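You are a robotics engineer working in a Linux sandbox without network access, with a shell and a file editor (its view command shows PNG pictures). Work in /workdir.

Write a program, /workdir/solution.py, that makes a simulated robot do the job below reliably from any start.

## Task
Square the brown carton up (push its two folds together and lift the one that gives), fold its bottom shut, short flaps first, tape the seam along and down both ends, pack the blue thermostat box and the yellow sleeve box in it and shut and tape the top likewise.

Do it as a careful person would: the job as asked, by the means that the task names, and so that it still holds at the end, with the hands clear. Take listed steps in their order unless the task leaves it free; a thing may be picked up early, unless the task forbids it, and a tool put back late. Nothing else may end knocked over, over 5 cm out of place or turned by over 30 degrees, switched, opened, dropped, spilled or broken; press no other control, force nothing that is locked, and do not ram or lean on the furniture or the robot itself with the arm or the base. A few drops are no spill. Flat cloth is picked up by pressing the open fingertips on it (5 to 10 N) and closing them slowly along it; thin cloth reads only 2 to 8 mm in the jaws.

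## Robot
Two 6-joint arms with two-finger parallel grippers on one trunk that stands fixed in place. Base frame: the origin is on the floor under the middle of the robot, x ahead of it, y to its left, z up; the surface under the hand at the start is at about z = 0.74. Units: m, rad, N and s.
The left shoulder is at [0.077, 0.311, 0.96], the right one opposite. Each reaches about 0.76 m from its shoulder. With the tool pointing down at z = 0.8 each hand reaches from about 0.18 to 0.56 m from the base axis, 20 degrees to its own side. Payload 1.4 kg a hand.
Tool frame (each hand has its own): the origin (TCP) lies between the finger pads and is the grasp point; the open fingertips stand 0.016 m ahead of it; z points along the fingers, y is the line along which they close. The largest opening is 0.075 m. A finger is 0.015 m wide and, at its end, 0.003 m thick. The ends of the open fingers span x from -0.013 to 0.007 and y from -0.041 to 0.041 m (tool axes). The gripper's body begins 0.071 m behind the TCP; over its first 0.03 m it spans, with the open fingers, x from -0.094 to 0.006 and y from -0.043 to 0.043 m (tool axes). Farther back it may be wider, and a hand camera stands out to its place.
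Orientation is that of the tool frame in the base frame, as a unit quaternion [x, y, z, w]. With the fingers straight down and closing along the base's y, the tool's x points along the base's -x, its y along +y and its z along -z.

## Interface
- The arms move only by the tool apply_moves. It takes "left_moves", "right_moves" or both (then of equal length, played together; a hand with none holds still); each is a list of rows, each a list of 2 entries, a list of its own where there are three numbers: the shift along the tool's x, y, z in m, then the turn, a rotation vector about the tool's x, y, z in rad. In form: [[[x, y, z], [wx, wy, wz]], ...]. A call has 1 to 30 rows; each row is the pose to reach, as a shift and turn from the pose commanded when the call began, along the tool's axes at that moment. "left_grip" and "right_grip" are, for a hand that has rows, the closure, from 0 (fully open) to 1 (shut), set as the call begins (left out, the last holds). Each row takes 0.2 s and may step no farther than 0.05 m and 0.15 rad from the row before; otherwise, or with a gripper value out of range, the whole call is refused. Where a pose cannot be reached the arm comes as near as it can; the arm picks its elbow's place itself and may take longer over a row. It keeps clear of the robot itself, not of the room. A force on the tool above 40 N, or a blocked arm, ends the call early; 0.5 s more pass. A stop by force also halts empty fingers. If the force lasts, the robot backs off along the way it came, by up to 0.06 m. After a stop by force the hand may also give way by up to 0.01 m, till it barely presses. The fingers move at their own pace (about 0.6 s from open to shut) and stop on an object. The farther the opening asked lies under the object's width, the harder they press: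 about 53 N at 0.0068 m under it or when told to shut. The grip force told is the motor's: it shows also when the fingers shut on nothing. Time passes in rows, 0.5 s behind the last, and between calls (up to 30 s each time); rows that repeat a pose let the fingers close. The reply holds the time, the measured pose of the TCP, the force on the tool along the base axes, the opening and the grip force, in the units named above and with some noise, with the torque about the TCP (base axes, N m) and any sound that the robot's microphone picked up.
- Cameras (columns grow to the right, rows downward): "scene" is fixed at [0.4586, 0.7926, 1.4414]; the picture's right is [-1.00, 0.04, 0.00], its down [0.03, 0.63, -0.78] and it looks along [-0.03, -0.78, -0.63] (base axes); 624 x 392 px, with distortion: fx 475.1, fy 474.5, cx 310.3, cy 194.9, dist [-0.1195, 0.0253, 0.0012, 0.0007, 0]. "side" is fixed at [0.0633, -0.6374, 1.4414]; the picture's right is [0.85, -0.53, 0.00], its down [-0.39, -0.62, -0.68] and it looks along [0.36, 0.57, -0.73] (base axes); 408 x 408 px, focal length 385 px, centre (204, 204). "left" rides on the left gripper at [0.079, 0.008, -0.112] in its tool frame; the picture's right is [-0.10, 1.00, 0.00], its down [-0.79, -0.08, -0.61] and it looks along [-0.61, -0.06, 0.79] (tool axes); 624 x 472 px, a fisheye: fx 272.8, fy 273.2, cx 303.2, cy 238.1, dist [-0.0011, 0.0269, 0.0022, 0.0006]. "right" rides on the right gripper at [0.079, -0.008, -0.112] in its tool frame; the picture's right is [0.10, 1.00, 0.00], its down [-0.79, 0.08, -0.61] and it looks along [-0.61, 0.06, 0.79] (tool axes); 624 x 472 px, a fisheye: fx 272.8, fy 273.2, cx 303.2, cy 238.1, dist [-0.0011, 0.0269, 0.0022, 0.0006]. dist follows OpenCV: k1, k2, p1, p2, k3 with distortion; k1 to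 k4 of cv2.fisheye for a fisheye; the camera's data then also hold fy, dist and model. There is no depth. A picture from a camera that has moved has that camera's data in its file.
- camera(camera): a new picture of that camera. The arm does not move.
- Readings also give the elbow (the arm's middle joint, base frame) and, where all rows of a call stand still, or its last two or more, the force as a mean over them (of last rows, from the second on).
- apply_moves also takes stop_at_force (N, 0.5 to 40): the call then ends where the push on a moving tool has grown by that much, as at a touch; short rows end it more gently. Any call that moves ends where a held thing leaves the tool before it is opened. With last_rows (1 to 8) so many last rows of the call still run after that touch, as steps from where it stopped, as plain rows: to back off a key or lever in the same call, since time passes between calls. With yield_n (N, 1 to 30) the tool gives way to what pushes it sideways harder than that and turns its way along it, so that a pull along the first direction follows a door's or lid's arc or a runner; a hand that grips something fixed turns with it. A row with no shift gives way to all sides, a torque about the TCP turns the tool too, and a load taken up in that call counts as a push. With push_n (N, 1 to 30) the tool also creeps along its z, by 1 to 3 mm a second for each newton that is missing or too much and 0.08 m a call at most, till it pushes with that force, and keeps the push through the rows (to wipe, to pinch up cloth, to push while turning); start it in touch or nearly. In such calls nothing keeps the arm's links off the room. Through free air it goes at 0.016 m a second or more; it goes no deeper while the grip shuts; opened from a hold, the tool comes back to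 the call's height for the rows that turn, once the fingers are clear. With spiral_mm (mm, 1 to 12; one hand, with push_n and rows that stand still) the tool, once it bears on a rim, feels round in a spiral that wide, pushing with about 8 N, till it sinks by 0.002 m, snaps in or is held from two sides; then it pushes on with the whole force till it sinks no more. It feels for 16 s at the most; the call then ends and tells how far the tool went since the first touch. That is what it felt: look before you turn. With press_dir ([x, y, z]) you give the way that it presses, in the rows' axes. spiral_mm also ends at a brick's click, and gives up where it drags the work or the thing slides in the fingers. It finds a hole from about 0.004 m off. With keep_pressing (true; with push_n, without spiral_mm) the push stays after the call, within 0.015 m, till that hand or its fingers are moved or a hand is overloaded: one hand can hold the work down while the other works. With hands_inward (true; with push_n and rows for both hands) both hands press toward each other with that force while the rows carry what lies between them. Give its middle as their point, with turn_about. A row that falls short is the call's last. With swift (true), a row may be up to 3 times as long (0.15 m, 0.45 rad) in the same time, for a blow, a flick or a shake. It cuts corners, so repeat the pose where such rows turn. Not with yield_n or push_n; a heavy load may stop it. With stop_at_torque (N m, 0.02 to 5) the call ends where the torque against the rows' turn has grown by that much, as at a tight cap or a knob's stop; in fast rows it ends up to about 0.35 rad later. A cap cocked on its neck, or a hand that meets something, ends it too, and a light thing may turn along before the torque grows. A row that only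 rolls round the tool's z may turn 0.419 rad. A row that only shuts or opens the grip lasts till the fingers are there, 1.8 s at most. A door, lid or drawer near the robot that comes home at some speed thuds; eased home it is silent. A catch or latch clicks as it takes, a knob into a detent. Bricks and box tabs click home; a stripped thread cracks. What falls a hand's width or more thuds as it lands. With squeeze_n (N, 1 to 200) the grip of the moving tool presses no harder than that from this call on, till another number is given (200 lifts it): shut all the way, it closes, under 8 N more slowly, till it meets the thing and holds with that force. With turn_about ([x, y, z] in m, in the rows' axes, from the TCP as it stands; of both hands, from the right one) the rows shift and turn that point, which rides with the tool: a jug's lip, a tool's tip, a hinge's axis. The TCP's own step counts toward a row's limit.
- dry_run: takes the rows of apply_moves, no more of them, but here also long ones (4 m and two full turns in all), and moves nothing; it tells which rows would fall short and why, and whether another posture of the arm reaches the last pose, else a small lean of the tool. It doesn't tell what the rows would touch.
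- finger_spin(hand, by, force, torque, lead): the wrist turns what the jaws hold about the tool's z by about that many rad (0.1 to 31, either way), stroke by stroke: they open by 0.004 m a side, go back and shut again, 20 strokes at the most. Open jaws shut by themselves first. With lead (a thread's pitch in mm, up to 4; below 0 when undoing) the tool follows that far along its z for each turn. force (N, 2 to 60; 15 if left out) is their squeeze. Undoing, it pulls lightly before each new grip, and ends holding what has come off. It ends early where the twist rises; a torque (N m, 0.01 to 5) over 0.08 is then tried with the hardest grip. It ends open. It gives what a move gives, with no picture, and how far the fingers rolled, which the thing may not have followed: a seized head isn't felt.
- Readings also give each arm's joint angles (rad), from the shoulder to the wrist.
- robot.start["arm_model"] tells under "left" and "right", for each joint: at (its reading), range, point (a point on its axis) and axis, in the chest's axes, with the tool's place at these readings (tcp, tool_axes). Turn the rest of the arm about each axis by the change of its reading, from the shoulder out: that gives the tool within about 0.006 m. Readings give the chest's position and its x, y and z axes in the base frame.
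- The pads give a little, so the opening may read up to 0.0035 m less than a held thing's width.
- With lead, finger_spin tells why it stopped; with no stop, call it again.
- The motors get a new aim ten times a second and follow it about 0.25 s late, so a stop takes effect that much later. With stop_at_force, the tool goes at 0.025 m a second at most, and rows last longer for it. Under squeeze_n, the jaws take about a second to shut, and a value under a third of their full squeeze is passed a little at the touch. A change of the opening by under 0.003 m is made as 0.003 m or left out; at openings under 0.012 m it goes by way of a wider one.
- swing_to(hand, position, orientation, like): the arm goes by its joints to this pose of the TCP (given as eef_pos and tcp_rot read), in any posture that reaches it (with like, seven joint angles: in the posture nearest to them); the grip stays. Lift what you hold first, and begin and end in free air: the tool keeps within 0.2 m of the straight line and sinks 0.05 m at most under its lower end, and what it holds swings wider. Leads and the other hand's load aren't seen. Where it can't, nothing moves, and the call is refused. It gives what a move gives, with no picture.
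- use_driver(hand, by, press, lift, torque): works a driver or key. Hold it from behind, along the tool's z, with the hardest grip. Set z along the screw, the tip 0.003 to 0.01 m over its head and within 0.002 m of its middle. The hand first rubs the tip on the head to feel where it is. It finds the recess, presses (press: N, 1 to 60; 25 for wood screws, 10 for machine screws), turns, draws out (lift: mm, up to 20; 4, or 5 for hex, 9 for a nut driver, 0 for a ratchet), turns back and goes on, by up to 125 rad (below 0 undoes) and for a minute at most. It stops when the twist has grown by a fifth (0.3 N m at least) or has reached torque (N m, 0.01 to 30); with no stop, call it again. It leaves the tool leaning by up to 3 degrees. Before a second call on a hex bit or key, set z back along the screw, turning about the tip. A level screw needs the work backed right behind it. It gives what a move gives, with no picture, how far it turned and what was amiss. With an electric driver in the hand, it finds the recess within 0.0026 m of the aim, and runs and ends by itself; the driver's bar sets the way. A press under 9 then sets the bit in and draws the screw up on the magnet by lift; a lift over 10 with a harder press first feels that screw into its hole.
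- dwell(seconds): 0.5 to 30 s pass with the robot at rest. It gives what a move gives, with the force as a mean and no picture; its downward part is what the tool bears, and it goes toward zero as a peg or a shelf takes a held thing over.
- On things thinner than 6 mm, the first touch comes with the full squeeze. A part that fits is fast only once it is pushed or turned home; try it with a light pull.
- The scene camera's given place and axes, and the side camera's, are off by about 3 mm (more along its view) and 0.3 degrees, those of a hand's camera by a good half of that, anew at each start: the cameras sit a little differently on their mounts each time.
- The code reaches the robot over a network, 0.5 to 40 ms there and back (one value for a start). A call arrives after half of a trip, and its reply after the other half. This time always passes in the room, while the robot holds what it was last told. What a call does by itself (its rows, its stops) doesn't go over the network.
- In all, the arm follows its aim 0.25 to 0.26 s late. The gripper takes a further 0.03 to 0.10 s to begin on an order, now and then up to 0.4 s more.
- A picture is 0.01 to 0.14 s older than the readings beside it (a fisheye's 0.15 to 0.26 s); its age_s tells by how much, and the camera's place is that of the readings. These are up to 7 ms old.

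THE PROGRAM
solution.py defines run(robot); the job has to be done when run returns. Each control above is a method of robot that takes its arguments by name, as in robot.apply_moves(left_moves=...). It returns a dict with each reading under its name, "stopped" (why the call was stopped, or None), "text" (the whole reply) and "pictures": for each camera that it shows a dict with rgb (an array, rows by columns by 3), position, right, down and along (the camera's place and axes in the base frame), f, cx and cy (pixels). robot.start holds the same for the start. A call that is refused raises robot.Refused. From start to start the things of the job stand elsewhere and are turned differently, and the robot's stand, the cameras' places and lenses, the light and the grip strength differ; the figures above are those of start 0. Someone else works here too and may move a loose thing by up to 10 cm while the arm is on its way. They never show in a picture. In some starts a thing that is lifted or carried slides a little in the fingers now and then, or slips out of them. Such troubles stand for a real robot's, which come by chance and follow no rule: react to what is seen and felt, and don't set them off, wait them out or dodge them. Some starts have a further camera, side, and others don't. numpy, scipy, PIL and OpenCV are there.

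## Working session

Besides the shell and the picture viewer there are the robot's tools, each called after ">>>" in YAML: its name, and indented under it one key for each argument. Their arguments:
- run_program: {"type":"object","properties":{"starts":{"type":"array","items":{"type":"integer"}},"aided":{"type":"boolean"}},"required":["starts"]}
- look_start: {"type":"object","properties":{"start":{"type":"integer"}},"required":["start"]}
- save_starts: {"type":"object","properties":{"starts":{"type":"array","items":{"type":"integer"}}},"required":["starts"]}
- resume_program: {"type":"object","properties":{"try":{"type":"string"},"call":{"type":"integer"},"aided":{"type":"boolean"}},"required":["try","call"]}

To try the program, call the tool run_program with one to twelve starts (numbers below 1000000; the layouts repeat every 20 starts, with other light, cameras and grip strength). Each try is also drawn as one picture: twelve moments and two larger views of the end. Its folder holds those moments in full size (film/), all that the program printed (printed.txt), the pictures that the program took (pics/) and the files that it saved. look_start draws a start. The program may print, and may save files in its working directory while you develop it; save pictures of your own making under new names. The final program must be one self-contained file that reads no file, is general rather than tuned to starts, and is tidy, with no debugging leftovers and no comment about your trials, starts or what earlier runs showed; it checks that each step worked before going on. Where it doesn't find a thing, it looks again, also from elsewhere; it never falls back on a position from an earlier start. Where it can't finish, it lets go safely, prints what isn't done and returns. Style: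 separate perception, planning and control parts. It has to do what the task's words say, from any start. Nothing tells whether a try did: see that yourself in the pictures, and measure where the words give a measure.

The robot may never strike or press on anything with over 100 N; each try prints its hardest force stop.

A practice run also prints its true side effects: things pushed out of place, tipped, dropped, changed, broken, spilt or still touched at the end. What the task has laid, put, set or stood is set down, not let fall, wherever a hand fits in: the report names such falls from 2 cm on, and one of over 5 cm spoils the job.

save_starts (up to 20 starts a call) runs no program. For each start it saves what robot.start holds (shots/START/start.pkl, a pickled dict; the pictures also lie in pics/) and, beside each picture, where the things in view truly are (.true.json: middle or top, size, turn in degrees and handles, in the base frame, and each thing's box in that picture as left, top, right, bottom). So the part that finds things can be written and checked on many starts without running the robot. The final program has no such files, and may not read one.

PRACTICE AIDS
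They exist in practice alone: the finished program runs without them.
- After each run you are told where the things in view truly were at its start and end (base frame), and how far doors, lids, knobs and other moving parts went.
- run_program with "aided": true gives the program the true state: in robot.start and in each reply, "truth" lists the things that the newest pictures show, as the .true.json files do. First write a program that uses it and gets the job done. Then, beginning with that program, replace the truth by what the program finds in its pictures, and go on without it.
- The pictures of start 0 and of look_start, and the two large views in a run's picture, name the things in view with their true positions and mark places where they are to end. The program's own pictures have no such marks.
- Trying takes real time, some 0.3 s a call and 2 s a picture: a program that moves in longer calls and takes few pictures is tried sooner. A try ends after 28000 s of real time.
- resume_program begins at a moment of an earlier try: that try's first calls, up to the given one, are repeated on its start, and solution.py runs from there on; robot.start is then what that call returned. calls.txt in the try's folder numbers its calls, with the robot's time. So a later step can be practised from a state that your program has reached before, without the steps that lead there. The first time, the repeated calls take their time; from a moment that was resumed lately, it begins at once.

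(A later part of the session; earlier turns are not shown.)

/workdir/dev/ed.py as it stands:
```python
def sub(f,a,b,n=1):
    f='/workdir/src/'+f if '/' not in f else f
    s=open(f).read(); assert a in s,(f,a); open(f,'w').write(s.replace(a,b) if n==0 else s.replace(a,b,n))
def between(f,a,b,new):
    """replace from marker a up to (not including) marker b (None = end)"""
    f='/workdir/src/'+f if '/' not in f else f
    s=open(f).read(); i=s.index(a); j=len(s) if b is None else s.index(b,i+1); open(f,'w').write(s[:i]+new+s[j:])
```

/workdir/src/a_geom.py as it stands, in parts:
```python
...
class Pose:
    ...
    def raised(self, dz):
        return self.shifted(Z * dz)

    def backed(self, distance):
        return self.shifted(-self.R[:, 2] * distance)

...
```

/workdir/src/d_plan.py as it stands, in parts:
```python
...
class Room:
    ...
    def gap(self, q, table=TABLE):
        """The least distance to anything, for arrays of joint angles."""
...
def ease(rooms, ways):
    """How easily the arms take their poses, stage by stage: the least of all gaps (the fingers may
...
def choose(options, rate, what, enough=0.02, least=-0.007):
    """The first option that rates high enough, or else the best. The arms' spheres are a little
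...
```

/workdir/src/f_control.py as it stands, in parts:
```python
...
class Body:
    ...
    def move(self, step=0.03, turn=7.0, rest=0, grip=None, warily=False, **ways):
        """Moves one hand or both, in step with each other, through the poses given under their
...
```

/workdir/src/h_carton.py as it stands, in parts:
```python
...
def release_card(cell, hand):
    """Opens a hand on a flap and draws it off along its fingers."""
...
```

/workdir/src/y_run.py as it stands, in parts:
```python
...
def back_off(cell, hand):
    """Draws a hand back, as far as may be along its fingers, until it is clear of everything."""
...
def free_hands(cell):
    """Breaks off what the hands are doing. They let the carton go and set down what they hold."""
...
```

```bash
cd /workdir && cat src/h_carton.py src/i_flaps.py src/j_tape.py
```

```text
# ---------------------------------------------------------------------------------------------
# Steps: squaring the carton up, moving it and turning it over
# ---------------------------------------------------------------------------------------------

def slide_into_place(cell):
    """Drags the flat carton, with a fingertip of each hand, to where it can be worked on."""
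    body, goal = cell.body, flat_place(cell)
    for allowed in (0.02, 0.025, 0.035):
        if cell.things["carton"].moved_from(goal) < allowed:
            return
        _, ways = cell.approach("carton", plan_sliding, goal)
        cell.expect(goal)
        body.move(step=0.012, rest=2, **{hand: way[:3] for hand, way in ways.items()})
        body.move(step=0.012, rest=2, **{hand: way[3:-2] for hand, way in ways.items()})
        body.move(rest=3, **{hand: way[-2:] for hand, way in ways.items()})
        cell.look("carton")
    if cell.things["carton"].moved_from(goal) > 0.04:
        raise Trouble("the flat carton does not slide")


def set_tips_to_folds(cell):
    """Feels for the table beside the folds, and closes in on them."""
    carton, folds = cell.approach("carton", plan_opening)
    body, wall = cell.body, carton.wall
    touches = {"left": folds.left(out=0.018, down=2),
               "right": folds.edge("right", folds.chord(wall) * Y + [0, -0.018, 0.0042], -2 * Z)}
    body.move(step=0.012, rest=3, **{hand: [p, p.raised(-0.005)] for hand, p in touches.items()})
    folds.lag = {hand: body.pose(hand).p[2] - pose.p[2] for hand, pose in touches.items()}
    log('lag', folds.lag) #dev
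    if max(folds.lag.values()) > 0.005:
        body.move(rest=2, **{hand: [pose.raised(0.06)] for hand, pose in touches.items()})
        for name in [*BOXES, "tape gun"]:
            cell.look(name)
        raise Trouble("something lies in the way beside the carton")
    body.move(step=0.005, rest=2, left=[folds.left(0, 0.01, 1), folds.left(0, 0.002, 2)],
              right=[folds.right(wall, out=0.018), folds.right(wall, out=0.008)])
    body.move(step=0.005, rest=2, **folds.squeezing([wall], 6))
    return carton, folds


def open_carton(cell):
    """Pushes the flat carton's two folds together and lifts the right one as it gives."""
    flat, folds = set_tips_to_folds(cell)
    body, wall, rest = cell.body, 40, flat.wall
    cell.expect(flat, flat.sheared(25.0, "near"))
    with suppress(Stopped):
        body.move(step=0.008, rest=2, **folds.squeezing(np.linspace(flat.wall, wall, 6), 8))
        for push in (11, 14, 17, 20, 24):
            if folds.outside(wall, body.pose("right")) > 0.008:
                body.move(step=0.004, rest=3, **folds.squeezing([wall], push))
    tell('half'); log(folds.outside(wall, body.pose("right"))) #dev
    opened = cell.measure([flat.sheared(wall, "near")], cell.eyes.take("scene", *HANDS), 0.01, 5)
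    if opened and opened.wall > 25:
        body.move(step=0.015, **folds.squeezing(np.linspace(wall, 85, 6), 3))
        wall, rest = 85, 36.0
    body.move(step=0.02, **folds.squeezing(np.linspace(wall, rest - 2, 6), 1))
    body.move(rest=2, left=[folds.left(out=0.025).raised(0.02)],
              right=[folds.right(rest, out=0.03), folds.right(rest, out=0.04).raised(0.02)])
    cell.expect(flat.sheared(max(rest, 10.0), "near"))
    cell.look("carton")


def crease_walls(cell):
    """Takes the raised fold on until the walls are bent well past square, since they spring back.
    The left fingertip keeps the carton from sliding until the wall leans over it."""
    body, (carton, folds) = cell.body, cell.approach("carton", plan_creasing_walls)
    cell.expect(carton.sheared(64.0, "near"))
    body.grip(["right"], AJAR, rows=2)
    body.move(step=0.01, left=[folds.left(out=0.008), folds.left(down=3)],
              right=[folds.astride(carton.wall, out=0.014).raised(0.009)]
              + [folds.astride(wall, 2) for wall in np.linspace(carton.wall, 110, 8)])
    tell('110') #dev
    body.move(step=0.008, rest=4, right=[folds.astride(wall, 3) for wall in (117, 124, 131)],
              left=[folds.left(out=out).raised(0.4 * out) for out in (0, 0.015, 0.06)])
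    tell('far') #dev
    body.move(step=0.02, rest=2, left=[folds.left(out=0.1).raised(0.08)],
              right=[folds.astride(wall) for wall in np.linspace(132, 58, 8)]
              + [folds.astride(58).backed(0.06)])
    cell.look("carton")


def make_room_for_folds(cell):
    clear_the_table(cell)
    if cell.things["carton"].moved_from(flat_place(cell)) > 0.04:
        slide_into_place(cell)
    if not out_of_the_way(cell.things["tape gun"].base):
        lay_gun_ready(cell)


def square_up(cell):
    """Walls that spring back far have not been bent enough to stay square."""
    for wanted in (60, 58, 55, 52):
        if cell.things["carton"].wall < 5:
            make_room_for_folds(cell)
        if cell.things["carton"].wall < 15:
            open_carton(cell)
        if cell.things["carton"].wall >= 15:
            crease_walls(cell)
        if cell.things["carton"].wall > wanted:
            return
    raise Trouble("the carton has not opened")


def pinch_card(cell, hand):
    """Shuts a hand on a flap. Returns whether it has it."""
    cell.engaged.add(hand)
    cell.body.grip([hand], 1, rows=6)
    return 0.0012 < cell.body.opening[hand] < 0.012


def release_card(cell, hand):
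    """Opens a hand on a flap and draws it off along its fingers."""
    body = cell.body
    pose = body.pose(hand)
    body.move(grip=AJAR, rest=3, **{hand: [pose]})
    body.move(step=0.012, rest=2, **{hand: [pose.backed(0.06)]})
    cell.engaged.discard(hand)


def stand_up(cell):
    """Takes the lying carton by its upper flap and stands it on its far end. The hand holds on."""
    body = cell.body
    _, (goal, way) = cell.approach("carton", plan_standing_up, grip=0)
    body.move(step=0.01, right=way[:3])
    if not pinch_card(cell, "right"):
        raise Trouble("the upper flap is not between the fingers")
    cell.expect(goal)
    body.move(step=0.012, turn=2.5, right=way[3:], rest=3)
    body.relax("right")
    tell('stood') #dev


def draw_into_place(cell):
    """Takes the standing carton by its far flap and slides it into its place. The hand holds on."""
    _, (goal, way) = cell.approach("carton", plan_drawing_in, grip=0)
    cell.body.move(step=0.01, right=way[:2])
    if not pinch_card(cell, "right"):
        raise Trouble("the far flap is not between the fingers")
    cell.expect(goal)
    cell.body.move(step=0.01, turn=2.5, rest=3, right=way[2:])


def true_up(cell):
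    """While the right hand holds the far flap, the left fingertip pushes the near wall along until
    the carton stays square."""
    body, (carton, style) = cell.body, cell.approach("carton", plan_truing, eyes=HANDS)
    for goal in (96.0, 100.0, 108.0, 116.0):
        if carton.wall > 95:
            back = carton.base.R[:, 1] * WIDTH * cos(carton.wall)
            cell.expect(carton.sheared(90.0, "near"))
            body.move(step=0.006, rest=2, right=[body.pose("right").shifted(back)])
        elif carton.wall < 86:
            cell.expect(carton.sheared(90.0, "far"))
            body.move(step=0.01, rest=3, left=truing_way(carton, goal, style))
            tell(f'pushed {goal:.0f}') #dev
            way_back = truing_way(carton.sheared(75, "far"), goal, style)[::-1]
            body.move(step=0.012, rest=2, left=way_back)
        else:
            break
        carton = cell.look("carton")
    release_card(cell, "right")
    tell('free') #dev
    if abs(carton.wall - 90) > 8:
        raise Trouble("the carton does not stay square")


def stand_bottom_up(cell):
    (stand_up if cell.things["carton"].lying else draw_into_place)(cell)
    true_up(cell)


def squeeze_along(cell, plan, goal, *arguments, others=()):
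    """Takes the carton between two fingertips to a goal. Returns what it has become, which may
    also be one of the others."""
    body, (_, ways) = cell.body, cell.approach("carton", plan, goal, *arguments)
    cell.expect(goal, *others)
    body.move(step=0.006, rest=2, **{hand: way[:3] for hand, way in ways.items()})
    body.move(step=0.01, turn=3, rest=2, **{hand: way[3:-2] for hand, way in ways.items()})
    tell('rolled') #dev
    body.move(step=0.008, rest=2, **{hand: way[-2:] for hand, way in ways.items()})
    return cell.look("carton")


def shift(cell, **place):
    """Slides the upright carton to a place, unless it is about there."""
    goal = drawn_back(cell, cell.things["carton"].but(**place))
    if goal.moved_from(cell.things["carton"]) > 0.025:
        squeeze_along(cell, plan_shifting, goal)


def bring_to_hand(cell):
    """Sees to it that the carton stands square, and where its flaps can be folded."""
    carton = cell.things["carton"]
    if carton.upright:
        shift(cell, **PACKING_PLACE)
    elif abs(carton.wall - 90) > 8 or carton.moved_from(STANDING_PLACES[0]) > 0.045:
        cell.rest("left")
        stand_bottom_up(cell)


def turn_over(cell):
    """Rolls the carton from its top flaps onto its side, and from there onto its taped bottom."""
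    carton = cell.things["carton"]
    lying = drawn_back(cell, Carton(lying=True, under=90.0, x=0.43, y=-0.05))
    upright = drawn_back(cell, Carton(under=90.0, x=0.42, y=-0.05))
    goal = drawn_back(cell, upright.but(**PACKING_PLACE))
    if carton.under < 45:
        carton = squeeze_along(cell, plan_rolling, lying, lying, [-0.04, 0, -0.009],
                               [0.04, 0, 0.009], others=[upright])
    if carton.lying:
        carton = squeeze_along(cell, plan_rolling, goal, upright, [0, 0, 0.033], [0, 0, 0.033])
    if not carton.upright:
        raise Trouble("the carton has not rolled over")


# ---------------------------------------------------------------------------------------------
# Steps: flaps
# ---------------------------------------------------------------------------------------------

def crease_short_flaps(cell):
    """Gives the short flaps a first bend. Once they lean inward, they keep the carton square."""
    bring_to_hand(cell)
    carton, ways = cell.approach("carton", plan_creasing)
    if abs(carton.wall - 90) > 8:
        raise Trouble("the carton has not stayed square")
    cell.expect(carton.but(wall=90.0, left=48.0, right=48.0))
    cell.body.move(step=0.009, rest=2, **ways)
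    carton = cell.look("carton")
    if min(carton.left, carton.right) < BENT:
        raise Trouble("the short flaps have not been creased")


def fold_short_flaps(cell):
    """Folds the short flaps and leaves the right hand lying across them."""
    carton, ways = cell.approach("carton", plan_short_flaps)
    cell.expect(carton.but(left=90.0, right=90.0))
    cell.engaged.add("right")
    cell.body.move(step=0.007, rest=2, **ways)
    tell('bar') #dev
    if cell.body.pose("right").p[2] > ways["right"][-1].p[2] + 0.02:
        raise Trouble("the short flaps have not gone down")
    cell.alternatives = []


def take_long_flap(cell, hand):
    """Grips the hand's long flap. Returns the poses that crease it, and the hand's pitch."""
    _, (way, pitch) = cell.approach("carton", plan_long_flap, hand, grip=0)
    cell.body.move(step=0.01, **{hand: way[:2]})
    if not pinch_card(cell, hand):
        raise Trouble(f"the {LONG_FLAP[hand]} flap is not between the fingers")
    return way[2:], pitch


def bend_flap(cell, hand, way, rest=2, lag=8):
    """Rolls a hand with its flap. A flap that jams holds it back and pries the fingers apart."""
    cell.body.move(step=0.01, turn=5, rest=rest, **{hand: way})
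    if not 0.0012 < cell.body.opening[hand] < 0.008 or cell.body.lag(hand)[1] > lag:
        raise Trouble(f"the {LONG_FLAP[hand]} flap has jammed or slipped out of the fingers")


def crease_long_flap(cell, hand, way):
    cell.expect(cell.things["carton"].but(**{LONG_FLAP[hand]: CREASED}))
    bend_flap(cell, hand, way[:-2], rest=4, lag=18)
    tell('down') #dev
    bend_flap(cell, hand, way[-2:], rest=0)
    cell.alternatives = []


def carry(cell, place, pitch):
    """Slides the carton to a place by its near flap, which the left hand holds."""
    carton = cell.things["carton"]
    start, end = (flap_grip(c, "left", CREASED, pitch) for c in (carton, carton.at(place)))
    cell.expect(carton.at(place))
    cell.body.move(step=0.012, turn=3, rest=3, left=[start.raised(0.004), end.raised(0.004), end])


def fold_flaps(cell):
    """Folds the short flaps, creases the long ones over them, and brings the carton to where its
    seam can be taped."""
    body = cell.body
    bring_to_hand(cell)
    if cell.things["carton"].near < BENT:
        fold_short_flaps(cell)
    way, pitch = take_long_flap(cell, "left")
    bend_flap(cell, "left", way[:2])
    if "right" in cell.engaged:
        bar = body.pose("right")
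        body.move(step=0.015, right=[bar.raised(0.02), bar.backed(0.12).raised(0.02)])
        cell.engaged.discard("right")
    crease_long_flap(cell, "left", way[2:])
    crease_long_flap(cell, "right", take_long_flap(cell, "right")[0])
    release_card(cell, "right")
    tell('far up') #dev
    cell.rest("right")
    carry(cell, taping_place(cell, pitch), pitch)
    release_card(cell, "left")
    tell('carried') #dev
    rim = cell.things["carton"].rim
    cell.go_to_view("right", rim.p, rim @ [-0.03, -0.27, 0.13])
    carton = cell.look("carton")
    if min(carton.near, carton.far) < BENT:
        raise Trouble("the long flaps have not been creased")


# ---------------------------------------------------------------------------------------------
# Steps: the tape gun and the tape
# ---------------------------------------------------------------------------------------------

def move_gun(cell, place):
    take(cell, "right", "tape gun", plan_gun_move, place)
    start, grasp = cell.taken_from["right"], cell.held["right"].base.inv()
    cell.body.move(step=0.012, turn=4, rest=2, right=[
        start.toward(place, share).raised(0.014) @ grasp for share in np.linspace(0, 1, 4)])
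    set_down(cell, "right", place)


def turn_gun_over(cell):
    """Takes a gun that lies upside down by the end of its handle, so lightly that it swivels
    between the fingertips and hangs along them."""
    body, way = cell.body, take(cell, "right", "tape gun", plan_turning_over)
    body.grip(["right"], 1, 18)
    body.move(step=0.012, rest=2, right=way[1:])
    gun = cell.held["right"].but(rolled=180 - cell.held["right"].rolled)
    place = Pose(way[-1].p, cell.taken_from["right"].R) @ Pose(-gun.grasp(90, 1, HANDLE_END).p)
    cell.held["right"] = gun.at(way[-1].inv() @ place)
    cell.alternatives += let_go(cell, "right").fallen()
    body.move(step=0.02, rest=2, right=[hover(way[-1])])
    cell.look("tape gun", ("right",))


def fetch_gun(cell):
    """Brings a gun that has fallen back to the right of the table, and the right way up."""
    for _ in range(8):
        gun = cell.things["tape gun"]
        if not gun.rolled and gun.y < -0.48 and max(
                gun_ease(cell, [gun.base], [grasp]) for grasp in MOVING_GRASPS) > -0.023:
            return
        spots = TURNING_SPOTS if gun.rolled else GUN_SPOTS
        if gun.rolled == 180 and any(gun.base.near(on_table(*spot), 0.02, 8) for spot in spots):
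            turn_gun_over(cell)
        else:
            advance(cell, [gun], ("right", spots), ("right", STOPOVERS), ("left", HANDOVERS))
    raise Trouble("the tape gun cannot be fetched")


def lay_gun_ready(cell):
    cell.look("tape gun", ("right",))
    fetch_gun(cell)
    for _ in range(3):
        gun = cell.things["tape gun"]
        if out_of_the_way(gun.base) and gun_ease(cell, [gun.base], [WORKING_GRASP]) > 0.01:
            return
        move_gun(cell, ready_place(cell, gun))
    raise Trouble("the tape gun does not lie so that it can be used")


def put_gun_back(cell):
    if "tape gun" not in cell.homes:
        return
    fetch_gun(cell)
    place = home_place(cell)
    for allowed in (0.012, 0.015, 0.02):
        if cell.things["tape gun"].base.near(place, allowed, 10):
            return
        move_gun(cell, place)
    raise Trouble("the tape gun is not back in its place")


FULL_TAIL, LEAST_TAIL, TAPE_CONTRAST = 0.047, 0.03, 0.12


def hold_flaps_shut(cell):
    """Presses both long flaps down with the left hand. Returns the styles of taping."""
    carton, (hold, keep) = cell.approach("carton", plan_holding, eyes=HANDS)
    stages = ((0.065, 0), (0.05, 2), (0.035, 6), (0.02, 10), (0.002, 13))
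    way = [holding(carton, hold, *stage) for stage in stages]
    cell.engaged.add("left")
    cell.things["carton"] = carton.but(**dict.fromkeys(FLAPS, 90.0))
    cell.body.move(step=0.008, rest=3, left=way)
    log('held', cell.body.pose("left").p - way[-1].p) #dev
    if abs(cell.body.pose("left").p[2] - way[-1].p[2]) > 0.025:
        raise Trouble("the long flaps have not gone down flat")
    cell.look("carton")
    return hold, keep


def lay_tape(cell, hold, keep):
    """Rolls the tape up one end, along the seam and down the other end, and cuts it there."""
    body, carton = cell.body, cell.things["carton"]
    cell.travel("right", roller_way(carton, cell.held["right"], [WAITING])[0])
    held = feel_and_look(cell, "right")

    def roll(path, step=0.005, rest=0):
        body.heard = ""
        body.move(step=step, turn=3, rest=rest, right=roller_way(carton, held, path))
        tell_gun(carton, path[-1]) #dev
        return body.heard

    roll([WAITING] + ONTO_FIRST_END[:1], 0.015)
    roll(ONTO_FIRST_END[1:], rest=3)
    if "rip" not in roll(UP_FIRST_END):
        raise Trouble("the tape does not catch on the carton")
    roll(FIRST_HALF, 0.006)
    off_the_seam = [holding(carton, hold, height) for height in (0.002, 0.025)]
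    beside_it = [keeping(carton, keep, *stage) for stage in ((0.025, 0), (0.003, 0), (0.003, 10))]
    body.move(step=0.012, rest=2, left=off_the_seam + beside_it)
    roll(SECOND_HALF[:2])
    roll(SECOND_HALF[2:])
    if "snap" not in roll(CUTTING, rest=3):
        raise Trouble("the tape has not been cut")
    body.move(step=0.015, right=roller_way(carton, held, LEAVING))
    body.move(step=0.015, left=[keeping(carton, keep, 0.003),
                                keeping(carton, keep, 0.04).shifted(0.02 * carton.rim.R[:, 0])])
    cell.engaged.discard("left")


def tape_holds(cell, tail):
    """Whether the tape lies along the seam and reaches so far down both ends. Each hand looks at
    its end, from low down and then, if that leaves a doubt, from above."""
    carton, pictures = cell.things["carton"], []
    cell.body.grip(HANDS, 1)
    for out, up in ((0.4, -0.13), (0.22, 0.2)):
        for hand, side in SIDE.items():
            end, place = carton.rim @ np.array([[0, side * LENGTH / 2, -0.03], [0, side * out, up]])
            with suppress(Trouble):
                pictures += cell.view(hand, end, place, near=0.14, steepness=15, aside=0.65)
        pictures += cell.eyes.take(*cell.eyes.fixed)
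        carton = cell.things["carton"] = cell.measure([carton, carton.sprung()], pictures) or carton
        contrast = tape_contrast(carton, pictures, tail)
        log('tape', np.round(contrast * 100)) #dev
        if (contrast > TAPE_CONTRAST).all():
            break
    seen = np.isfinite(contrast)
    return carton.shut and seen.any() and (contrast[seen] > TAPE_CONTRAST).all()


def tape_seam(cell):
    """Lays a strip of tape. A seam that is shut already gets another only if it needs it."""
    again = cell.things["carton"].shut
    if again and tape_holds(cell, FULL_TAIL):
        return
    lay_gun_ready(cell)
    hold, keep = hold_flaps_shut(cell)
    place = take(cell, "right", "tape gun", plan_using_gun)
    lift(cell, "right", 0.045)
    lay_tape(cell, hold, keep)
    put(cell, "right", place)
    if not tape_holds(cell, LEAST_TAIL if again else FULL_TAIL):
        raise Trouble("the tape does not stick all along")


# ---------------------------------------------------------------------------------------------
# Steps: packing
# ---------------------------------------------------------------------------------------------

def go_over_carton(cell, grip=None):
    carton, ways = cell.approach("carton", plan_going_in, grip=grip, eyes=HANDS)
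    if any(cell.barred("left", cell.body.arms["left"].joints(pose)) for pose in ways["left"]):
        cell.rest("right")
    return carton


def find_inside(cell, box):
    """The box as it lies in the carton, if the left hand sees it there from above."""
    pictures = cell.eyes.take("left")
    guess = box.at(cell.things["carton"].base @ Pose(Z * floor(cell), rz(90)))
    guess, scores = search(guess, pictures, 0.05, 50)
    log('inside', scores) #dev
    return cell.measure([guess], pictures, 0.01, 5) or guess if scores[0] > 0.25 else None


def take_from_inside(cell, name):
    """Lifts a box that has fallen into the carton. Returns whether the fingers have got it."""
    carton, box = go_over_carton(cell, 0.05), cell.things[name]
    across = (carton.base.inv() @ box.base).p[0]
    if abs(across) > 0.025:
        return False
    way = way_in(carton, floor(cell) + 0.038, np.clip(across, -0.015, 0.015))
    cell.body.move(step=0.008, rest=2, left=way)
    grasp = box.base.inv() @ way[-1]
    got = close_on(cell, "left", name, Pose(grasp.p * [1, 0, 1], rz(180) @ DOWN))
    cell.body.move(step=0.012, rest=2, left=way[2::-1])
    return got


def lower_into_carton(cell):
    """Sets the box in the left hand down in the middle of the carton, on the one before."""
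    carton = go_over_carton(cell)
    lowest = feel_and_look(cell, "left").blocks()[0].corners()[:, 2].max()
    way = way_in(carton, floor(cell) + lowest - 0.002)
    cell.body.move(step=0.012, rest=3, left=way)
    tell('in') #dev
    if cell.body.pose("left").p[2] > way[-1].p[2] + 0.018:
        raise Trouble("a box does not go down into the carton")
    box = let_go(cell, "left", 0.12)
    cell.body.move(step=0.015, rest=2, left=way[2::-1])
    tell('out', 'left'); log(_D['truth'].get(box.name)) #dev
    if not find_inside(cell, box):
        cell.lost[box.name] = "left"
        raise Trouble(f"the {box.name} is not to be seen in the carton")


def pack_box(cell, name):
    box = cell.things[name]
    if box.z > 0:
        take_from_inside(cell, name)
    else:
        if box.on_side or not possible(plan_packing, cell, box, "left"):
            shift(cell, x=0.365, y=-0.1, yaw=5.0)
            clear_the_table(cell)
        shift(cell, **PACKING_PLACE)
        middle = cell.things["carton"].rim.p
        cell.go_to_view("right", middle, middle + [0, -0.4, 0.22], near=0.38, far=0.5, steepness=20)
        take(cell, "left", name, plan_packing)
        lift(cell, "left", 0.035)
    if cell.held["left"]:
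        lower_into_carton(cell)
    cell.packed.append(cell.things.pop(name).name)


def pack(cell):
    """Packs the nearer box first, so that none is carried over the other."""
    boxes = [cell.things[name] for name in BOXES if name not in cell.packed]
    for box in sorted(boxes, key=lambda box: (box.z == 0, box.x)):
        pack_box(cell, box.name)
```

```bash
cd /workdir && cat src/d_plan.py && grep -n "^def \|^[A-Z_]* = " src/e_ways.py
```

```text
# ---------------------------------------------------------------------------------------------
# Planning
# ---------------------------------------------------------------------------------------------

WANTED_GAP = 0.025
MAST_ZONE = MAST.grown(0.018)
HAND_SPHERES = len(hand_spheres(0))


class Room:
    """What one arm has to keep clear of: the table, the robot, blocks and the other arm, which is
    given as its room and its joint angles."""

    def __init__(self, arm, tool_spheres, blocks, other=None):
        self.arm, self.tool_spheres, self.blocks, self.other = arm, tool_spheres, blocks, other

    def true_and_reckoned(self, q):
        """The arm's spheres as it truly stands with its load, and as the robot reckons them."""
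        return (self.arm.spheres(q, self.tool_spheres),
                IDEAL[self.arm.hand].spheres(q, self.tool_spheres[:HAND_SPHERES]))

    def gap(self, q, table=TABLE):
        """The least distance to anything, for arrays of joint angles."""
        true, reckoned = own = self.true_and_reckoned(q)
        gaps = [(true[0][..., 2] - true[1]).min(axis=-1) - table]
        for (centres, radii), blocks in zip(own, (self.blocks + [SHELF], [SHELF, MAST_ZONE])):
            gaps += [(block.distance(centres) - radii).min(axis=-1) for block in blocks]
        centres, radii = reckoned[0][..., -HAND_SPHERES:, :], reckoned[1][-HAND_SPHERES:]
        gaps += [(block.distance(centres) - radii).min(axis=-1) for block in SHOULDERS]
        if self.other:
            gaps.append(gap_between(own, self.other[0].true_and_reckoned(self.other[1])))
        return np.min(gaps, axis=0)

    def gap_to(self, q, other, other_q):
        return gap_between(self.true_and_reckoned(q), other.true_and_reckoned(other_q))


def gap_between(one_arm, other_arm):
    gaps = []
    for (a, a_radii), (b, b_radii) in zip(one_arm, other_arm):
        squares = ((a ** 2).sum(axis=-1)[..., None] + (b ** 2).sum(axis=-1)[..., None, :]
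                   - 2 * a @ np.swapaxes(b, -1, -2))
        apart = np.sqrt(np.maximum(squares, 0)) - a_radii[:, None] - b_radii
        gaps.append(apart.min(axis=(-1, -2)))
    return np.minimum(*gaps)


def ease(rooms, ways):
    """How easily the arms take their poses, stage by stage: the least of all gaps (the fingers may
    touch the table) and of the joints' margins, counted as gaps."""
    q = {hand: np.array([rooms[hand].arm.joints(pose) for pose in ways[hand]]) for hand in ways}
    margin = min(rooms[hand].arm.margin(q[hand]).min() for hand in ways)
    worst = min(np.interp(margin, (-1, -0.12, 0.05, 1), (-0.03, 0, 0.005, 0.1)),
                *[rooms[hand].gap(q[hand], TABLE - 0.025).min() for hand in ways])
    if len(ways) == 2:
        worst = min(worst, rooms["left"].gap_to(q["left"], rooms["right"], q["right"]).min())
    return worst


def choose(options, rate, what, enough=0.02, least=-0.007):
    """The first option that rates high enough, or else the best. The arms' spheres are a little
    larger than the arms, so a slight overlap will do at a pinch."""
    best, best_rating = None, least
    for option in options:
        rating = rate(option)
        if rating > best_rating:
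            best, best_rating = option, rating
        if rating >= enough:
            break
    if best is None:
        raise Trouble(f"the arms have no room to {what}")
    log("choose", what, best if isinstance(best, tuple) and np.isscalar(best[0]) else "", round(best_rating, 3)) #dev
    return best


def sample_routes(knots, count):
    """Evenly spread joint angles (routes, count, 6) along routes (routes, knots, 6)."""
    legs = np.abs(np.diff(knots, axis=1)).max(axis=-1) + 1e-6
    marks = np.cumsum(legs, axis=1) - legs
    along = np.linspace(0, 1, count)[None] * legs.sum(axis=1)[:, None]
    shares = np.clip((along[:, :, None] - marks[:, None]) / legs[:, None], 0, 1)
    return knots[:, :1] + shares @ np.diff(knots, axis=1)


Route = namedtuple("Route", "lack length knots")


class RouteSearch:
    """A random search for joint-space knots from a start to a goal."""

    def __init__(self, room, start, goal):
        self.room, self.rng = room, np.random.default_rng(0)
        self.ends = [(q, room.gap(q) - 0.003) for q in (start, goal)]
        self.best = self.direct = self._rated(np.array([start, goal]))

    def _lacks(self, knots, count):
        """By how much each route falls short of the gap that it should keep."""
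        q, needed = sample_routes(knots, count), WANTED_GAP
        for end, gap in self.ends:
            needed = np.minimum(needed, gap + 0.03 * np.abs(q - end).max(axis=-1))
        return (needed - self.room.gap(q)).max(axis=1, initial=0)

    def _lengths(self, knots):
        """How far the joints turn and, above all, how far the hand and its load travel."""
        tcp, tool = self.room.arm.links(sample_routes(knots, 12))[3]
        places = tcp + tool @ self.room.tool_spheres[:, :3].mean(axis=0)
        return sum(np.linalg.norm(np.diff(way, axis=1), axis=-1).sum(axis=1)
                   for way in (knots, 10 * places))

    def _rated(self, knots):
        return Route(self._lacks(knots[None], 80)[0], self._lengths(knots[None])[0], knots)

    def improve(self, vias, spread):
        """Tries routes with so many knots on the way, scattered round the best one."""
        middle = self.best.knots
        if len(middle) != vias + 2:
            middle = sample_routes(middle[None], vias + 2)[0]
        scatter = self.rng.normal(size=(300, vias + 2, 6)) * [0.7, 0.7, 0.7, 1, 1, 1]
        knots = np.clip(middle + spread * scatter, JOINT_LOW + 0.15, JOINT_HIGH - 0.15)
        knots[:, [0, -1]] = self.direct.knots
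        knots = knots[np.argsort(self._lengths(knots))[:160]]
        knots = knots[np.argsort(self._lacks(knots, 14), kind="stable")[:20]]
        for route in map(self._rated, knots):
            self.best = min(self.best, route, key=lambda r: (r.lack, r.length))
            if route.lack == 0:
                break


def find_route(room, start, goal):
    """Knots that keep clear, on as short a way as is found."""
    routes = RouteSearch(room, start, goal)
    for vias, spread in ((1, 0.15), (2, 0.12), (3, 0.1), (1, 0.45), (2, 0.3), (3, 0.08), (2, 0.55),
                         (3, 0.4), (3, 0.7), (3, 0.15)):
        if routes.best.lack > 0:
            routes.improve(vias, spread)
    if routes.best.lack > 0.012:
        raise Trouble(f"there is no clear way for the {room.arm.hand} arm")
    for spread in (0.25, 0.2, 0.15, 0.1, 0.1):
        if routes.best.length > 1.25 * routes.direct.length:
            routes.improve(len(routes.best.knots) - 2, spread)
    return routes.best.knots


def viewpoints(room, mount, target, near=0.2, far=0.42, steepness=35, aside=0.4):
    """Clear postures in which the hand's camera has the target in view, above its fingers.
    Returns their joint angles and the camera's places."""
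    low, high = [-1.2, -0.6, 0.7, -1.2, 0.35, -1.85], [1.3, 1.5, 2.4, 1.35, 2.8, 1.85]
    q = np.random.default_rng(0).uniform(low, high, (70000, 6))
    tcp, tool = room.arm.links(q)[3]
    places = tcp + tool @ mount.p
    distance = np.linalg.norm(target - places, axis=1)
    sight = np.einsum("nij,ni->nj", tool @ mount.R, unit(target - places))
    good = ((distance > near) & (distance < far) & (sight[:, 2] > 0)
            & (places[:, 2] - target[2] > distance * sin(steepness))
            & (np.abs(sight[:, 0]) < aside) & (np.abs(sight[:, 1] + 0.3) < 0.17))
    q, places = q[good], places[good]
    clear = (room.gap(q) > 0.045) & np.isinf(cast(target, places - target, [SHELF]))
    if not clear.any():
        raise Trouble(f"the {room.arm.hand} hand finds no place to look from")
    return q[clear], places[clear]


def spread_out(postures, start, count):
    """Some postures that differ much from each other, each followed by the nearest."""
    chosen = [postures[np.argmin(np.linalg.norm(postures - start, axis=1))]]
    while len(chosen) < count:
        apart = np.linalg.norm(postures[:, None] - chosen, axis=-1).min(axis=1)
        chosen.append(postures[np.argmax(apart)])
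    tour = [start]
    while chosen:
        tour.append(chosen.pop(np.argmin(np.linalg.norm(chosen - tour[-1], axis=1))))
    return tour[1:]
7:def from_first(ways):
12:def possible(plan, *arguments):
19:def tip_at(point, R):
24:def pressing(point, R, force):
28:def hover(pose, height=0.035):
33:def grasp_ease(rooms, hand, pose):
37:def plan_taking(cell, thing, hand, plan, *arguments):
44:SLOTS = [(x, 0.205, yaw) for x in (0.335, 0.495) for yaw in (0, 180)]
45:HANDOVERS = [(x, y, yaw + turn) for x, y, yaw, turn in product(
49:def in_slot(box):
54:def clear_places(cell, thing, spots):
61:def plan_move(cell, thing, hand, spots):
77:def plan_laying_flat(cell, thing, hand):
91:def raking_way(block, out, dip):
100:def dragging_way(block, out, arm, dip, side):
110:def plan_raking(cell, thing):
125:def drawn_back(cell, carton, gap=0.015):
133:def flat_place(cell):
142:def sliding_way(carton, goal, hand, azimuth, dip, x):
152:def plan_sliding(cell, carton, goal):
205:def plan_opening(_cell, carton):
211:def plan_creasing_walls(_cell, carton):
217:STANDING_PLACES = [Carton(x=0.345, y=-0.08, yaw=9), Carton(x=0.345, y=-0.1, yaw=6)]
218:EDGE_GRIPS = [Pose([0, along, 0.06], rx(skew) @ frame(-Z, side * Y))
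222:def tipping(carton, goal, first_bend, grip):
236:def plan_standing_up(cell, carton):
247:def plan_drawing_in(cell, carton):
257:def truing_way(carton, goal, style):
266:def plan_truing(cell, carton):
276:PACKING_PLACE = {"x": 0.365, "y": -0.005, "yaw": 20.0}
279:def between_tips(hand, pivot, yaw, pitch, force=0.0, out=0.0):
286:def squeezing_way(hand, stages):
297:def plan_squeezing(cell, options):
305:def plan_rolling(cell, carton, goal, landed, spot, goal_spot):
321:def plan_shifting(cell, carton, goal):
330:LONG_FLAP = {"left": "near", "right": "far"}
332:BAR_REACH = 0.056
336:def creasing_ways(carton, pitch):
350:def plan_creasing(cell, carton):
355:def short_flap_ways(carton, azimuth):
380:def plan_short_flaps(cell, carton):
386:def flap_grip(carton, hand, bend, pitch, lead=0, back=0.0):
393:def long_flap_way(carton, hand, pitch, lead):
401:def plan_long_flap(cell, carton, hand):
420:MOVING_GRASPS = [Gun().grasp(dip) for dip in (62, 52, 42)]
421:WORKING_GRASP = Gun().grasp(76, camera=1, depth=0.005)
422:HANDLE_END = -0.125
423:GUN_SPOTS = list(product((0.42, 0.38), (-0.6, -0.55), (20, 45, -20)))
424:TURNING_SPOTS = [(0.385, -0.5, 14), (0.39, -0.56, -90)]
425:STOPOVERS = list(product((0.38,), (-0.55,), (-90, 90, -120, 120)))
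428:def gun_ease(cell, places, grasps, hand="right"):
433:def plan_gun_move(cell, gun, hand, place):
438:def plan_using_gun(_cell, gun, _hand):
442:def plan_turning_over(cell, gun, hand):
456:def out_of_the_way(place):
461:def ready_place(cell, gun):
470:def home_place(cell):
482:WAITING = (-END - 0.04, 0.02, 10, 0, 0)
483:ONTO_FIRST_END = [(-END - 0.025, -DEPTH, 10, 0, 0), (-END, -DEPTH, 10, 0, 0),
485:UP_FIRST_END = [(-END, -0.005, 10, 5, 0)]
486:FIRST_HALF = [(-END, 0.01, 10, 3, 0), (-0.113, 0.024, 10, 2, 0), (-0.097, 0.024, 10, 0, 0),
488:SECOND_HALF = [(0.04, TOP, 15, 0, 4), (0.095, TOP, 49, 0, 4), (0.105, TOP, 49, 0, 3),
491:CUTTING = [(END, -DEPTH, 31, -4, 0)]
492:LEAVING = [(END + 0.02, -0.04, 27, 0, 0), (END + 0.025, 0, 12, 0, 0), (END + 0.02, 0.04, 3, 0, 0)]
493:NOSE_DOWN = np.array([[0, 0, -1.0], [0, -1, 0], [-1, 0, 0]])
496:def roller_way(carton, held, path):
506:def holding(carton, azimuth, height, force=0.0):
512:def keeping(carton, azimuth, height, force=0.0):
518:def taping_styles(cell, carton):
533:def taping_place(cell, pitch):
548:def plan_holding(cell, carton):
558:def floor(cell):
563:def way_in(carton, height, across=0.0):
570:def plan_going_in(_cell, carton):
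574:def plan_packing(cell, box, hand):
```

```bash
cd /workdir && sed -n 1,135p src/e_ways.py; sed -n 215,330p src/e_ways.py; sed -n 555,577p src/e_ways.py
```

```text
# ---------------------------------------------------------------------------------------------
# Planning: the hands' ways for loose things
# ---------------------------------------------------------------------------------------------

def from_first(ways):
    """A plan whose stances are the first poses of the hands' ways."""
    return {hand: way[0] for hand, way in ways.items()}, ways


def possible(plan, *arguments):
    with suppress(Trouble):
        plan(*arguments)
        return True
    return False


def tip_at(point, R):
    """The tool's pose with its fingertips at a point."""
    return Pose(point - R @ FINGERTIP, R)


def pressing(point, R, force):
    return Press(tip_at(point, R), force, point)


def hover(pose, height=0.035):
    """The pose from which a grasp is reached, and by which it is left."""
    return pose.backed(0.035).raised(height)


def grasp_ease(rooms, hand, pose):
    return ease(rooms, {hand: [pose, hover(pose, 0.01)]})


def plan_taking(cell, thing, hand, plan, *arguments):
    """plan(cell, thing, hand, *arguments) gives a grasp, as the tool's pose in the thing's frame,
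    and the details of where the thing is to go."""
    grasp, details = plan(cell, thing, hand, *arguments)
    return {hand: hover(thing.base @ grasp)}, (grasp, details)


SLOTS = [(x, 0.205, yaw) for x in (0.335, 0.495) for yaw in (0, 180)]
HANDOVERS = [(x, y, yaw + turn) for x, y, yaw, turn in product(
    (0.42, 0.36, 0.48), (0.0, -0.04), (0, 30, 60, -30), (0, 180))]


def in_slot(box):
    return abs(wrap(box.yaw, 180)) < 12 and any(np.hypot(box.x - x, box.y - y) < 0.02
                                                for x, y, _ in SLOTS)


def clear_places(cell, thing, spots):
    """Those of the spots (x, y, yaw) at which a thing would lie clear of all others, as poses."""
    bulk = thing.base.inv() @ np.vstack([block.spheres()[:, :3] for block in thing.solids()])
    return [place for place in (on_table(*spot) for spot in spots) if not any(
        block.distance(place @ bulk).min() < 0.03 for block in cell.obstacles(thing.name))]


def plan_move(cell, thing, hand, spots):
    """A grasp and a place, at one of the spots, with which this hand can move a thing."""
    rooms = cell.rooms(thing.name, opening=OPEN)
    clear = clear_places(cell, thing, sorted(spots, key=lambda spot: abs(spot[0] - thing.x) > 0.09))

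    def ratings(grasp):
        return [min(grasp_ease(rooms, hand, place @ grasp), 0.015) for place in clear]

    def rate(grasp):
        rating = grasp_ease(rooms, hand, thing.base @ grasp)
        return min(rating, max(ratings(grasp), default=-1)) if rating > 0 else rating

    grasp = choose(thing.grasps(), rate, f"move the {thing.name}", 0.015, 0.006)
    return grasp, clear[np.argmax(ratings(grasp))]


def plan_laying_flat(cell, thing, hand):
    """A grasp, and the poses that tip a thing over a long edge."""
    rooms = cell.rooms(thing.name, opening=OPEN)

    def way(grasp, y):
        edge = Pose(Y * y)
        poses = [thing.base @ edge @ Pose(0.002 * Z, rx(-np.sign(y) * angle)) @ edge.inv() @ grasp
                 for angle in (0, 16, 32, 48)]
        return poses + [poses[-1].backed(0.05)]

    options = ((grasp, way(grasp, y)) for grasp in thing.grasps() for y in thing.tipping_edges())
    return choose(options, lambda o: ease(rooms, {hand: o[1]}), f"tip the {thing.name}", 0.012, 0)


def raking_way(block, out, dip):
    """A fingertip's poses that hook behind a block and draw it in."""
    R = frame(cos(dip) * out - sin(dip) * Z, -out)
    edge = np.min(block.half / (np.abs(out @ block.pose.R) + 1e-9))
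    stages = ((0, 0.07), (0.03, 0.06), (0.03, 0.02), (-0.06, 0.02), (-0.055, 0.07))
    return [tip_at([*block.pose.p[:2], TABLE + z] + out * (edge + beyond), R)
            for beyond, z in stages]


def dragging_way(block, out, arm, dip, side):
    """The same with the fingertip pressed on its top, which the outstretched arm reaches sooner."""
    top = block.pose @ (Z * block.half)
    ahead = unit((top - arm.base) * [1, 1, 0])
    R = frame(cos(dip) * ahead - sin(dip) * Z, side * np.cross(Z, ahead))
    end = top - 0.08 * out
    return [tip_at(top + 0.04 * Z, R), tip_at(top, R), pressing(top, R, -6 * Z),
            pressing(end, R, -6 * Z - 3 * out), tip_at(end, R), tip_at(end + 0.04 * Z, R)]


def plan_raking(cell, thing):
    rooms, blocks = cell.rooms(thing.name), thing.solids()
    x, y, _ = blocks[-1].pose.p
    out = unit([x - 0.25, y - np.clip(y + 0.15, -0.4, 0), 0])
    options = [{hand: raking_way(blocks[-1], out, dip)}
               for dip, hand in product((65, 55, 48, 42), HANDS)]
    options += [{hand: dragging_way(blocks[0], out, rooms[hand].arm, dip, side)}
                for dip, hand, side in product((55, 47, 40, 33), HANDS, (1, -1))]
    return from_first(choose(options, lambda o: ease(rooms, o), f"reach the {thing.name}", 0.012))


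# ---------------------------------------------------------------------------------------------
# Planning: squaring the carton up, moving it and turning it over
# ---------------------------------------------------------------------------------------------

def drawn_back(cell, carton, gap=0.015):
    """The carton, as much nearer to the robot as it needs to be to keep off the leaflet."""
    if "leaflet" not in cell.things:
        return carton
    corners = cell.things["leaflet"].board.inv() @ carton.hull().corners()
    return carton.but(x=carton.x - max(0, (corners[:, 0].max() + gap) / cos(28)))


def flat_place(cell):
    """Where the flat carton is opened: well away from the robot, with room at its right fold."""
    rooms = cell.rooms(*cell.things)


STANDING_PLACES = [Carton(x=0.345, y=-0.08, yaw=9), Carton(x=0.345, y=-0.1, yaw=6)]
EDGE_GRIPS = [Pose([0, along, 0.06], rx(skew) @ frame(-Z, side * Y))
              for skew, along, side in product((30, 15, 0, 45), (0.035, 0), (-1, 1))]


def tipping(carton, goal, first_bend, grip):
    """The right hand's poses that take the lying carton by its upper flap and stand it up."""
    edge = np.array([-WIDTH * sin(carton.wall) / 2 - CARD, 0, -HEIGHT / 2 - FLAP])
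    hinge = carton.pose.inv() @ carton.hinge("far")
    poses = []
    for angle, bend in zip((0, 20, 45, 60, 75, 90), (first_bend, first_bend - 17, 0, 0, -3, -5)):
        share = min(angle / 60, 1)
        R = rz(carton.yaw + share * (goal.yaw - carton.yaw)) @ ry(angle - 90)
        foot = (1 - share) * (carton.pose @ edge) + share * (goal.pose @ edge)
        poses.append(Pose(foot - R @ edge, R) @ hinge @ Pose(R=ry(bend)) @ grip)
    low = poses[0].raised(0.012 - 0.06 * sin(first_bend))
    return [low.shifted(-0.04 * carton.base.R[:, 0]), low] + poses


def plan_standing_up(cell, carton):
    wide, shut = cell.rooms("carton", opening=OPEN), cell.rooms("carton")
    goals = [place.sheared(carton.wall, "far") for place in STANDING_PLACES]
    goal, way = choose(
        ((goal, tipping(carton, goal, bend, grip))
         for goal, bend, grip in product(goals, (32, 45, 55), EDGE_GRIPS)),
        lambda o: min(ease(wide, {"right": o[1][:3]}), ease(shut, {"right": o[1][3:]})),
        "stand the carton up", 0.022)
    return {"right": way[0]}, (goal, way)


def plan_drawing_in(cell, carton):
    rooms = cell.rooms("carton", opening=OPEN)
    goal = carton.at(STANDING_PLACES[0].sheared(carton.wall, "far").base)
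    first, last = (c.flap("far", carton.far) for c in (carton, goal))
    grips = [Pose(grip.p, ry(-lean) @ grip.R) for lean in (0, 12) for grip in EDGE_GRIPS]
    way = choose(([(first @ grip).backed(0.05), first @ grip, last @ grip] for grip in grips),
                 lambda w: ease(rooms, {"right": w}), "take the far flap", 0.015, -0.005)
    return {"right": way[0]}, (goal, way)


def truing_way(carton, goal, style):
    """The left fingertip's poses that push the near wall along until the walls are at the goal."""
    def push(wall, out=0.0):
        point = carton.sheared(wall, "far").walls()["left"][1] @ [0.005 + out, 0.05, 0.03]
        return tip_at(point, carton.base.R @ frame(heading(*style), -X))

    return [push(carton.wall, 0.035)] + [push(wall) for wall in np.linspace(carton.wall, goal, 6)]


def plan_truing(cell, carton):
    if carton.lying:
        raise Trouble("the carton has not stood up")
    rooms, held = cell.rooms("carton"), [cell.body.pose("right")] * 7
    style = choose(product((-80, -65, -50), (35, 25, 45)),
                   lambda s: ease(rooms, {"left": truing_way(carton, 110, s), "right": held}),
                   "square the carton")
    return {"left": truing_way(carton, 90, style)[0]}, style


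PACKING_PLACE = {"x": 0.365, "y": -0.005, "yaw": 20.0}


def between_tips(hand, pivot, yaw, pitch, force=0.0, out=0.0):
    """A fingertip on the carton's end wall, on the line along the seam through a pivot."""
    outward = rz(yaw) @ Y * SIDE[hand]
    R = rz(yaw) @ ry(-pitch) @ frame([0, -SIDE[hand], -1], -X)
    return pressing(pivot + outward * (LENGTH / 2 + 0.004 + out), R, -force * outward)


def squeezing_way(hand, stages):
    """A hand's poses that squeeze the carton, take it through stages (pivot, yaw, pitch) and let
    it go."""
    way = [between_tips(hand, *stages[0], 0, out) for out in (0.035, 0.005)]
    for a, b in zip(stages, stages[1:]):
        way += [between_tips(hand, *[u + share * (v - u) for u, v in zip(a, b)], 7)
                for share in (0, 0.33, 0.67)]
    return way + [between_tips(hand, *stages[-1], force, out)
                  for force, out in ((7, 0), (0, 0.003), (0, 0.035))]


def plan_squeezing(cell, options):
    """Each hand picks its own from these lists of stages."""
    rooms = cell.rooms("carton")
    return from_first({hand: choose((squeezing_way(hand, stages) for stages in options),
                                    lambda way: ease(rooms, {hand: way}),
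                                    "take the carton between them", 0.012) for hand in HANDS})


def plan_rolling(cell, carton, goal, landed, spot, goal_spot):
    """Takes the carton by a spot on the near side of its end walls, and rolls it a quarter turn
    away from the robot; its weight swings it the way that the hands turn. Then it is slid from
    where it has landed to its goal."""
    first, down, last = carton.pose @ spot, landed.pose @ goal_spot, goal.pose @ goal_spot
    corners = (carton.hull().corners() - first) @ carton.base.R
    radius = np.hypot(corners[:, 0].max(), corners[:, 2].min())
    ready = np.array([np.clip(first[0], 0.365, 0.39), down[1], first[2]])
    high = np.array([down[0] - 0.42 * radius, down[1], TABLE + radius + 0.01])
    return plan_squeezing(cell, [
        [(first, carton.yaw, pitch), (ready, 0, 52 - spared), (high, 0, 20), (high, 0, spared - 12),
         ((high + down) / 2 + 0.005 * Z, 0, spared - 12), (down, 0, spared - 12),
         (last, goal.yaw, 5)]
        for spared in (0, 4, 8) for pitch in (52 - spared, 38, 24, 10)])


def plan_shifting(cell, carton, goal):
    return plan_squeezing(cell, [[(c.pose @ [0, 0, 0.015], c.yaw, pitch) for c in (carton, goal)]
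                                 for pitch in (10, 24, -5)])


# ---------------------------------------------------------------------------------------------
# Planning: flaps
# ---------------------------------------------------------------------------------------------

LONG_FLAP = {"left": "near", "right": "far"}
# Planning: packing
# ---------------------------------------------------------------------------------------------

def floor(cell):
    """The height of what the next box is set on."""
    return 2 * CARD + len(cell.packed) * BOX_SIZE[2]


def way_in(carton, height, across=0.0):
    """The left hand's poses down into the carton. It is as long as the carton, so it goes in
    upright and along the seam."""
    return [carton.base @ Pose([across, -0.003, z], rz(-90) @ ry(-tilt) @ DOWN)
            for z, tilt in ((0.24, 14), (0.16, 5), (0.11, 0), (height, 0))]


def plan_going_in(_cell, carton):
    return from_first({"left": way_in(carton, 0.04)})


def plan_packing(cell, box, hand):
    rooms = cell.rooms(box.name, opening=OPEN)
    return choose(box.grasps((0,), (0,)), lambda grasp: ease(rooms, {hand: [box.base @ grasp]}),
                  f"take the {box.name}", least=0), None
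```

```bash
cd /workdir && cp -r src src_088 && cp src/x_exp.py dev/inject_drag.py && cp dev/inject.py src/x_exp.py && python3 - <<'E'
exec(open('dev/ed.py').read())
between('y_run.py','def back_off(cell, hand):','def free_hands(cell):','''def back_off(cell, hand):
    """Draws a hand back, as far as may be along its fingers, until it is clear of everything."""
    body = cell.body
    if hand in cell.engaged and body.opening[hand] > 0.0012:
        with suppress(Trouble):
            release_card(cell, hand)
    cell.engaged.discard(hand)
    room, bare_room = cell.room(hand), cell.room(hand)
    bare_room.blocks = []
    for _ in range(8):
        if room.gap(body.q[hand]) > 0.012:
            return
        pose = body.pose(hand)
        ways = [pose.backed(0.035).raised(0.005), pose.backed(0.02).raised(0.02), pose.raised(0.03)]
        if cell.held[hand] and cell.held[hand].name == "tape gun":
            ways.reverse()
        body.move(step=0.012, **{hand: [choose(
            ways, lambda way: ease({hand: bare_room}, {hand: [way]}), "draw back", 0.008, -1)]})


''')
E
grep -n "def between" -A8 dev/ed.py; sed -n 1,45p src/y_run.py
```

```text
4:def between(f,a,b,new):
5-    """replace from marker a up to (not including) marker b (None = end)"""
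6-    f='/workdir/src/'+f if '/' not in f else f
7-    s=open(f).read(); i=s.index(a); j=len(s) if b is None else s.index(b,i+1); open(f,'w').write(s[:i]+new+s[j:])


# ---------------------------------------------------------------------------------------------
# The job: its order, and what is done when a step fails
# ---------------------------------------------------------------------------------------------

def back_off(cell, hand):
    """Draws a hand back, as far as may be along its fingers, until it is clear of everything."""
    body = cell.body
    if hand in cell.engaged and body.opening[hand] > 0.0012:
        with suppress(Trouble):
            release_card(cell, hand)
    cell.engaged.discard(hand)
    room, bare_room = cell.room(hand), cell.room(hand)
    bare_room.blocks = []
    for _ in range(8):
        if room.gap(body.q[hand]) > 0.012:
            return
        pose = body.pose(hand)
        ways = [pose.backed(0.035).raised(0.005), pose.backed(0.02).raised(0.02), pose.raised(0.03)]
        if cell.held[hand] and cell.held[hand].name == "tape gun":
            ways.reverse()
        body.move(step=0.012, **{hand: [choose(
            ways, lambda way: ease({hand: bare_room}, {hand: [way]}), "draw back", 0.008, -1)]})


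def free_hands(cell):
    """Breaks off what the hands are doing. They let the carton go and set down what they hold."""
    cell.body.adrift.update(HANDS)
    for hand in HANDS:
        if cell.held[hand] and not holds(cell, hand):
            cell.lost[cell.held[hand].name] = hand
            let_go(cell, hand, 0.5)
    for hand in HANDS:
        with suppress(Stopped):
            cell.body.relax(hand)
    for hand in HANDS[::-1]:
        with suppress(Trouble):
            back_off(cell, hand)
    for hand in HANDS:
        if cell.held[hand] and cell.taken_from[hand].p[2] > TABLE + CARD:
            cell.taken_from[hand] = on_table(*SLOTS[0])
        if cell.held[hand]:
            put(cell, hand, cell.taken_from[hand])
```

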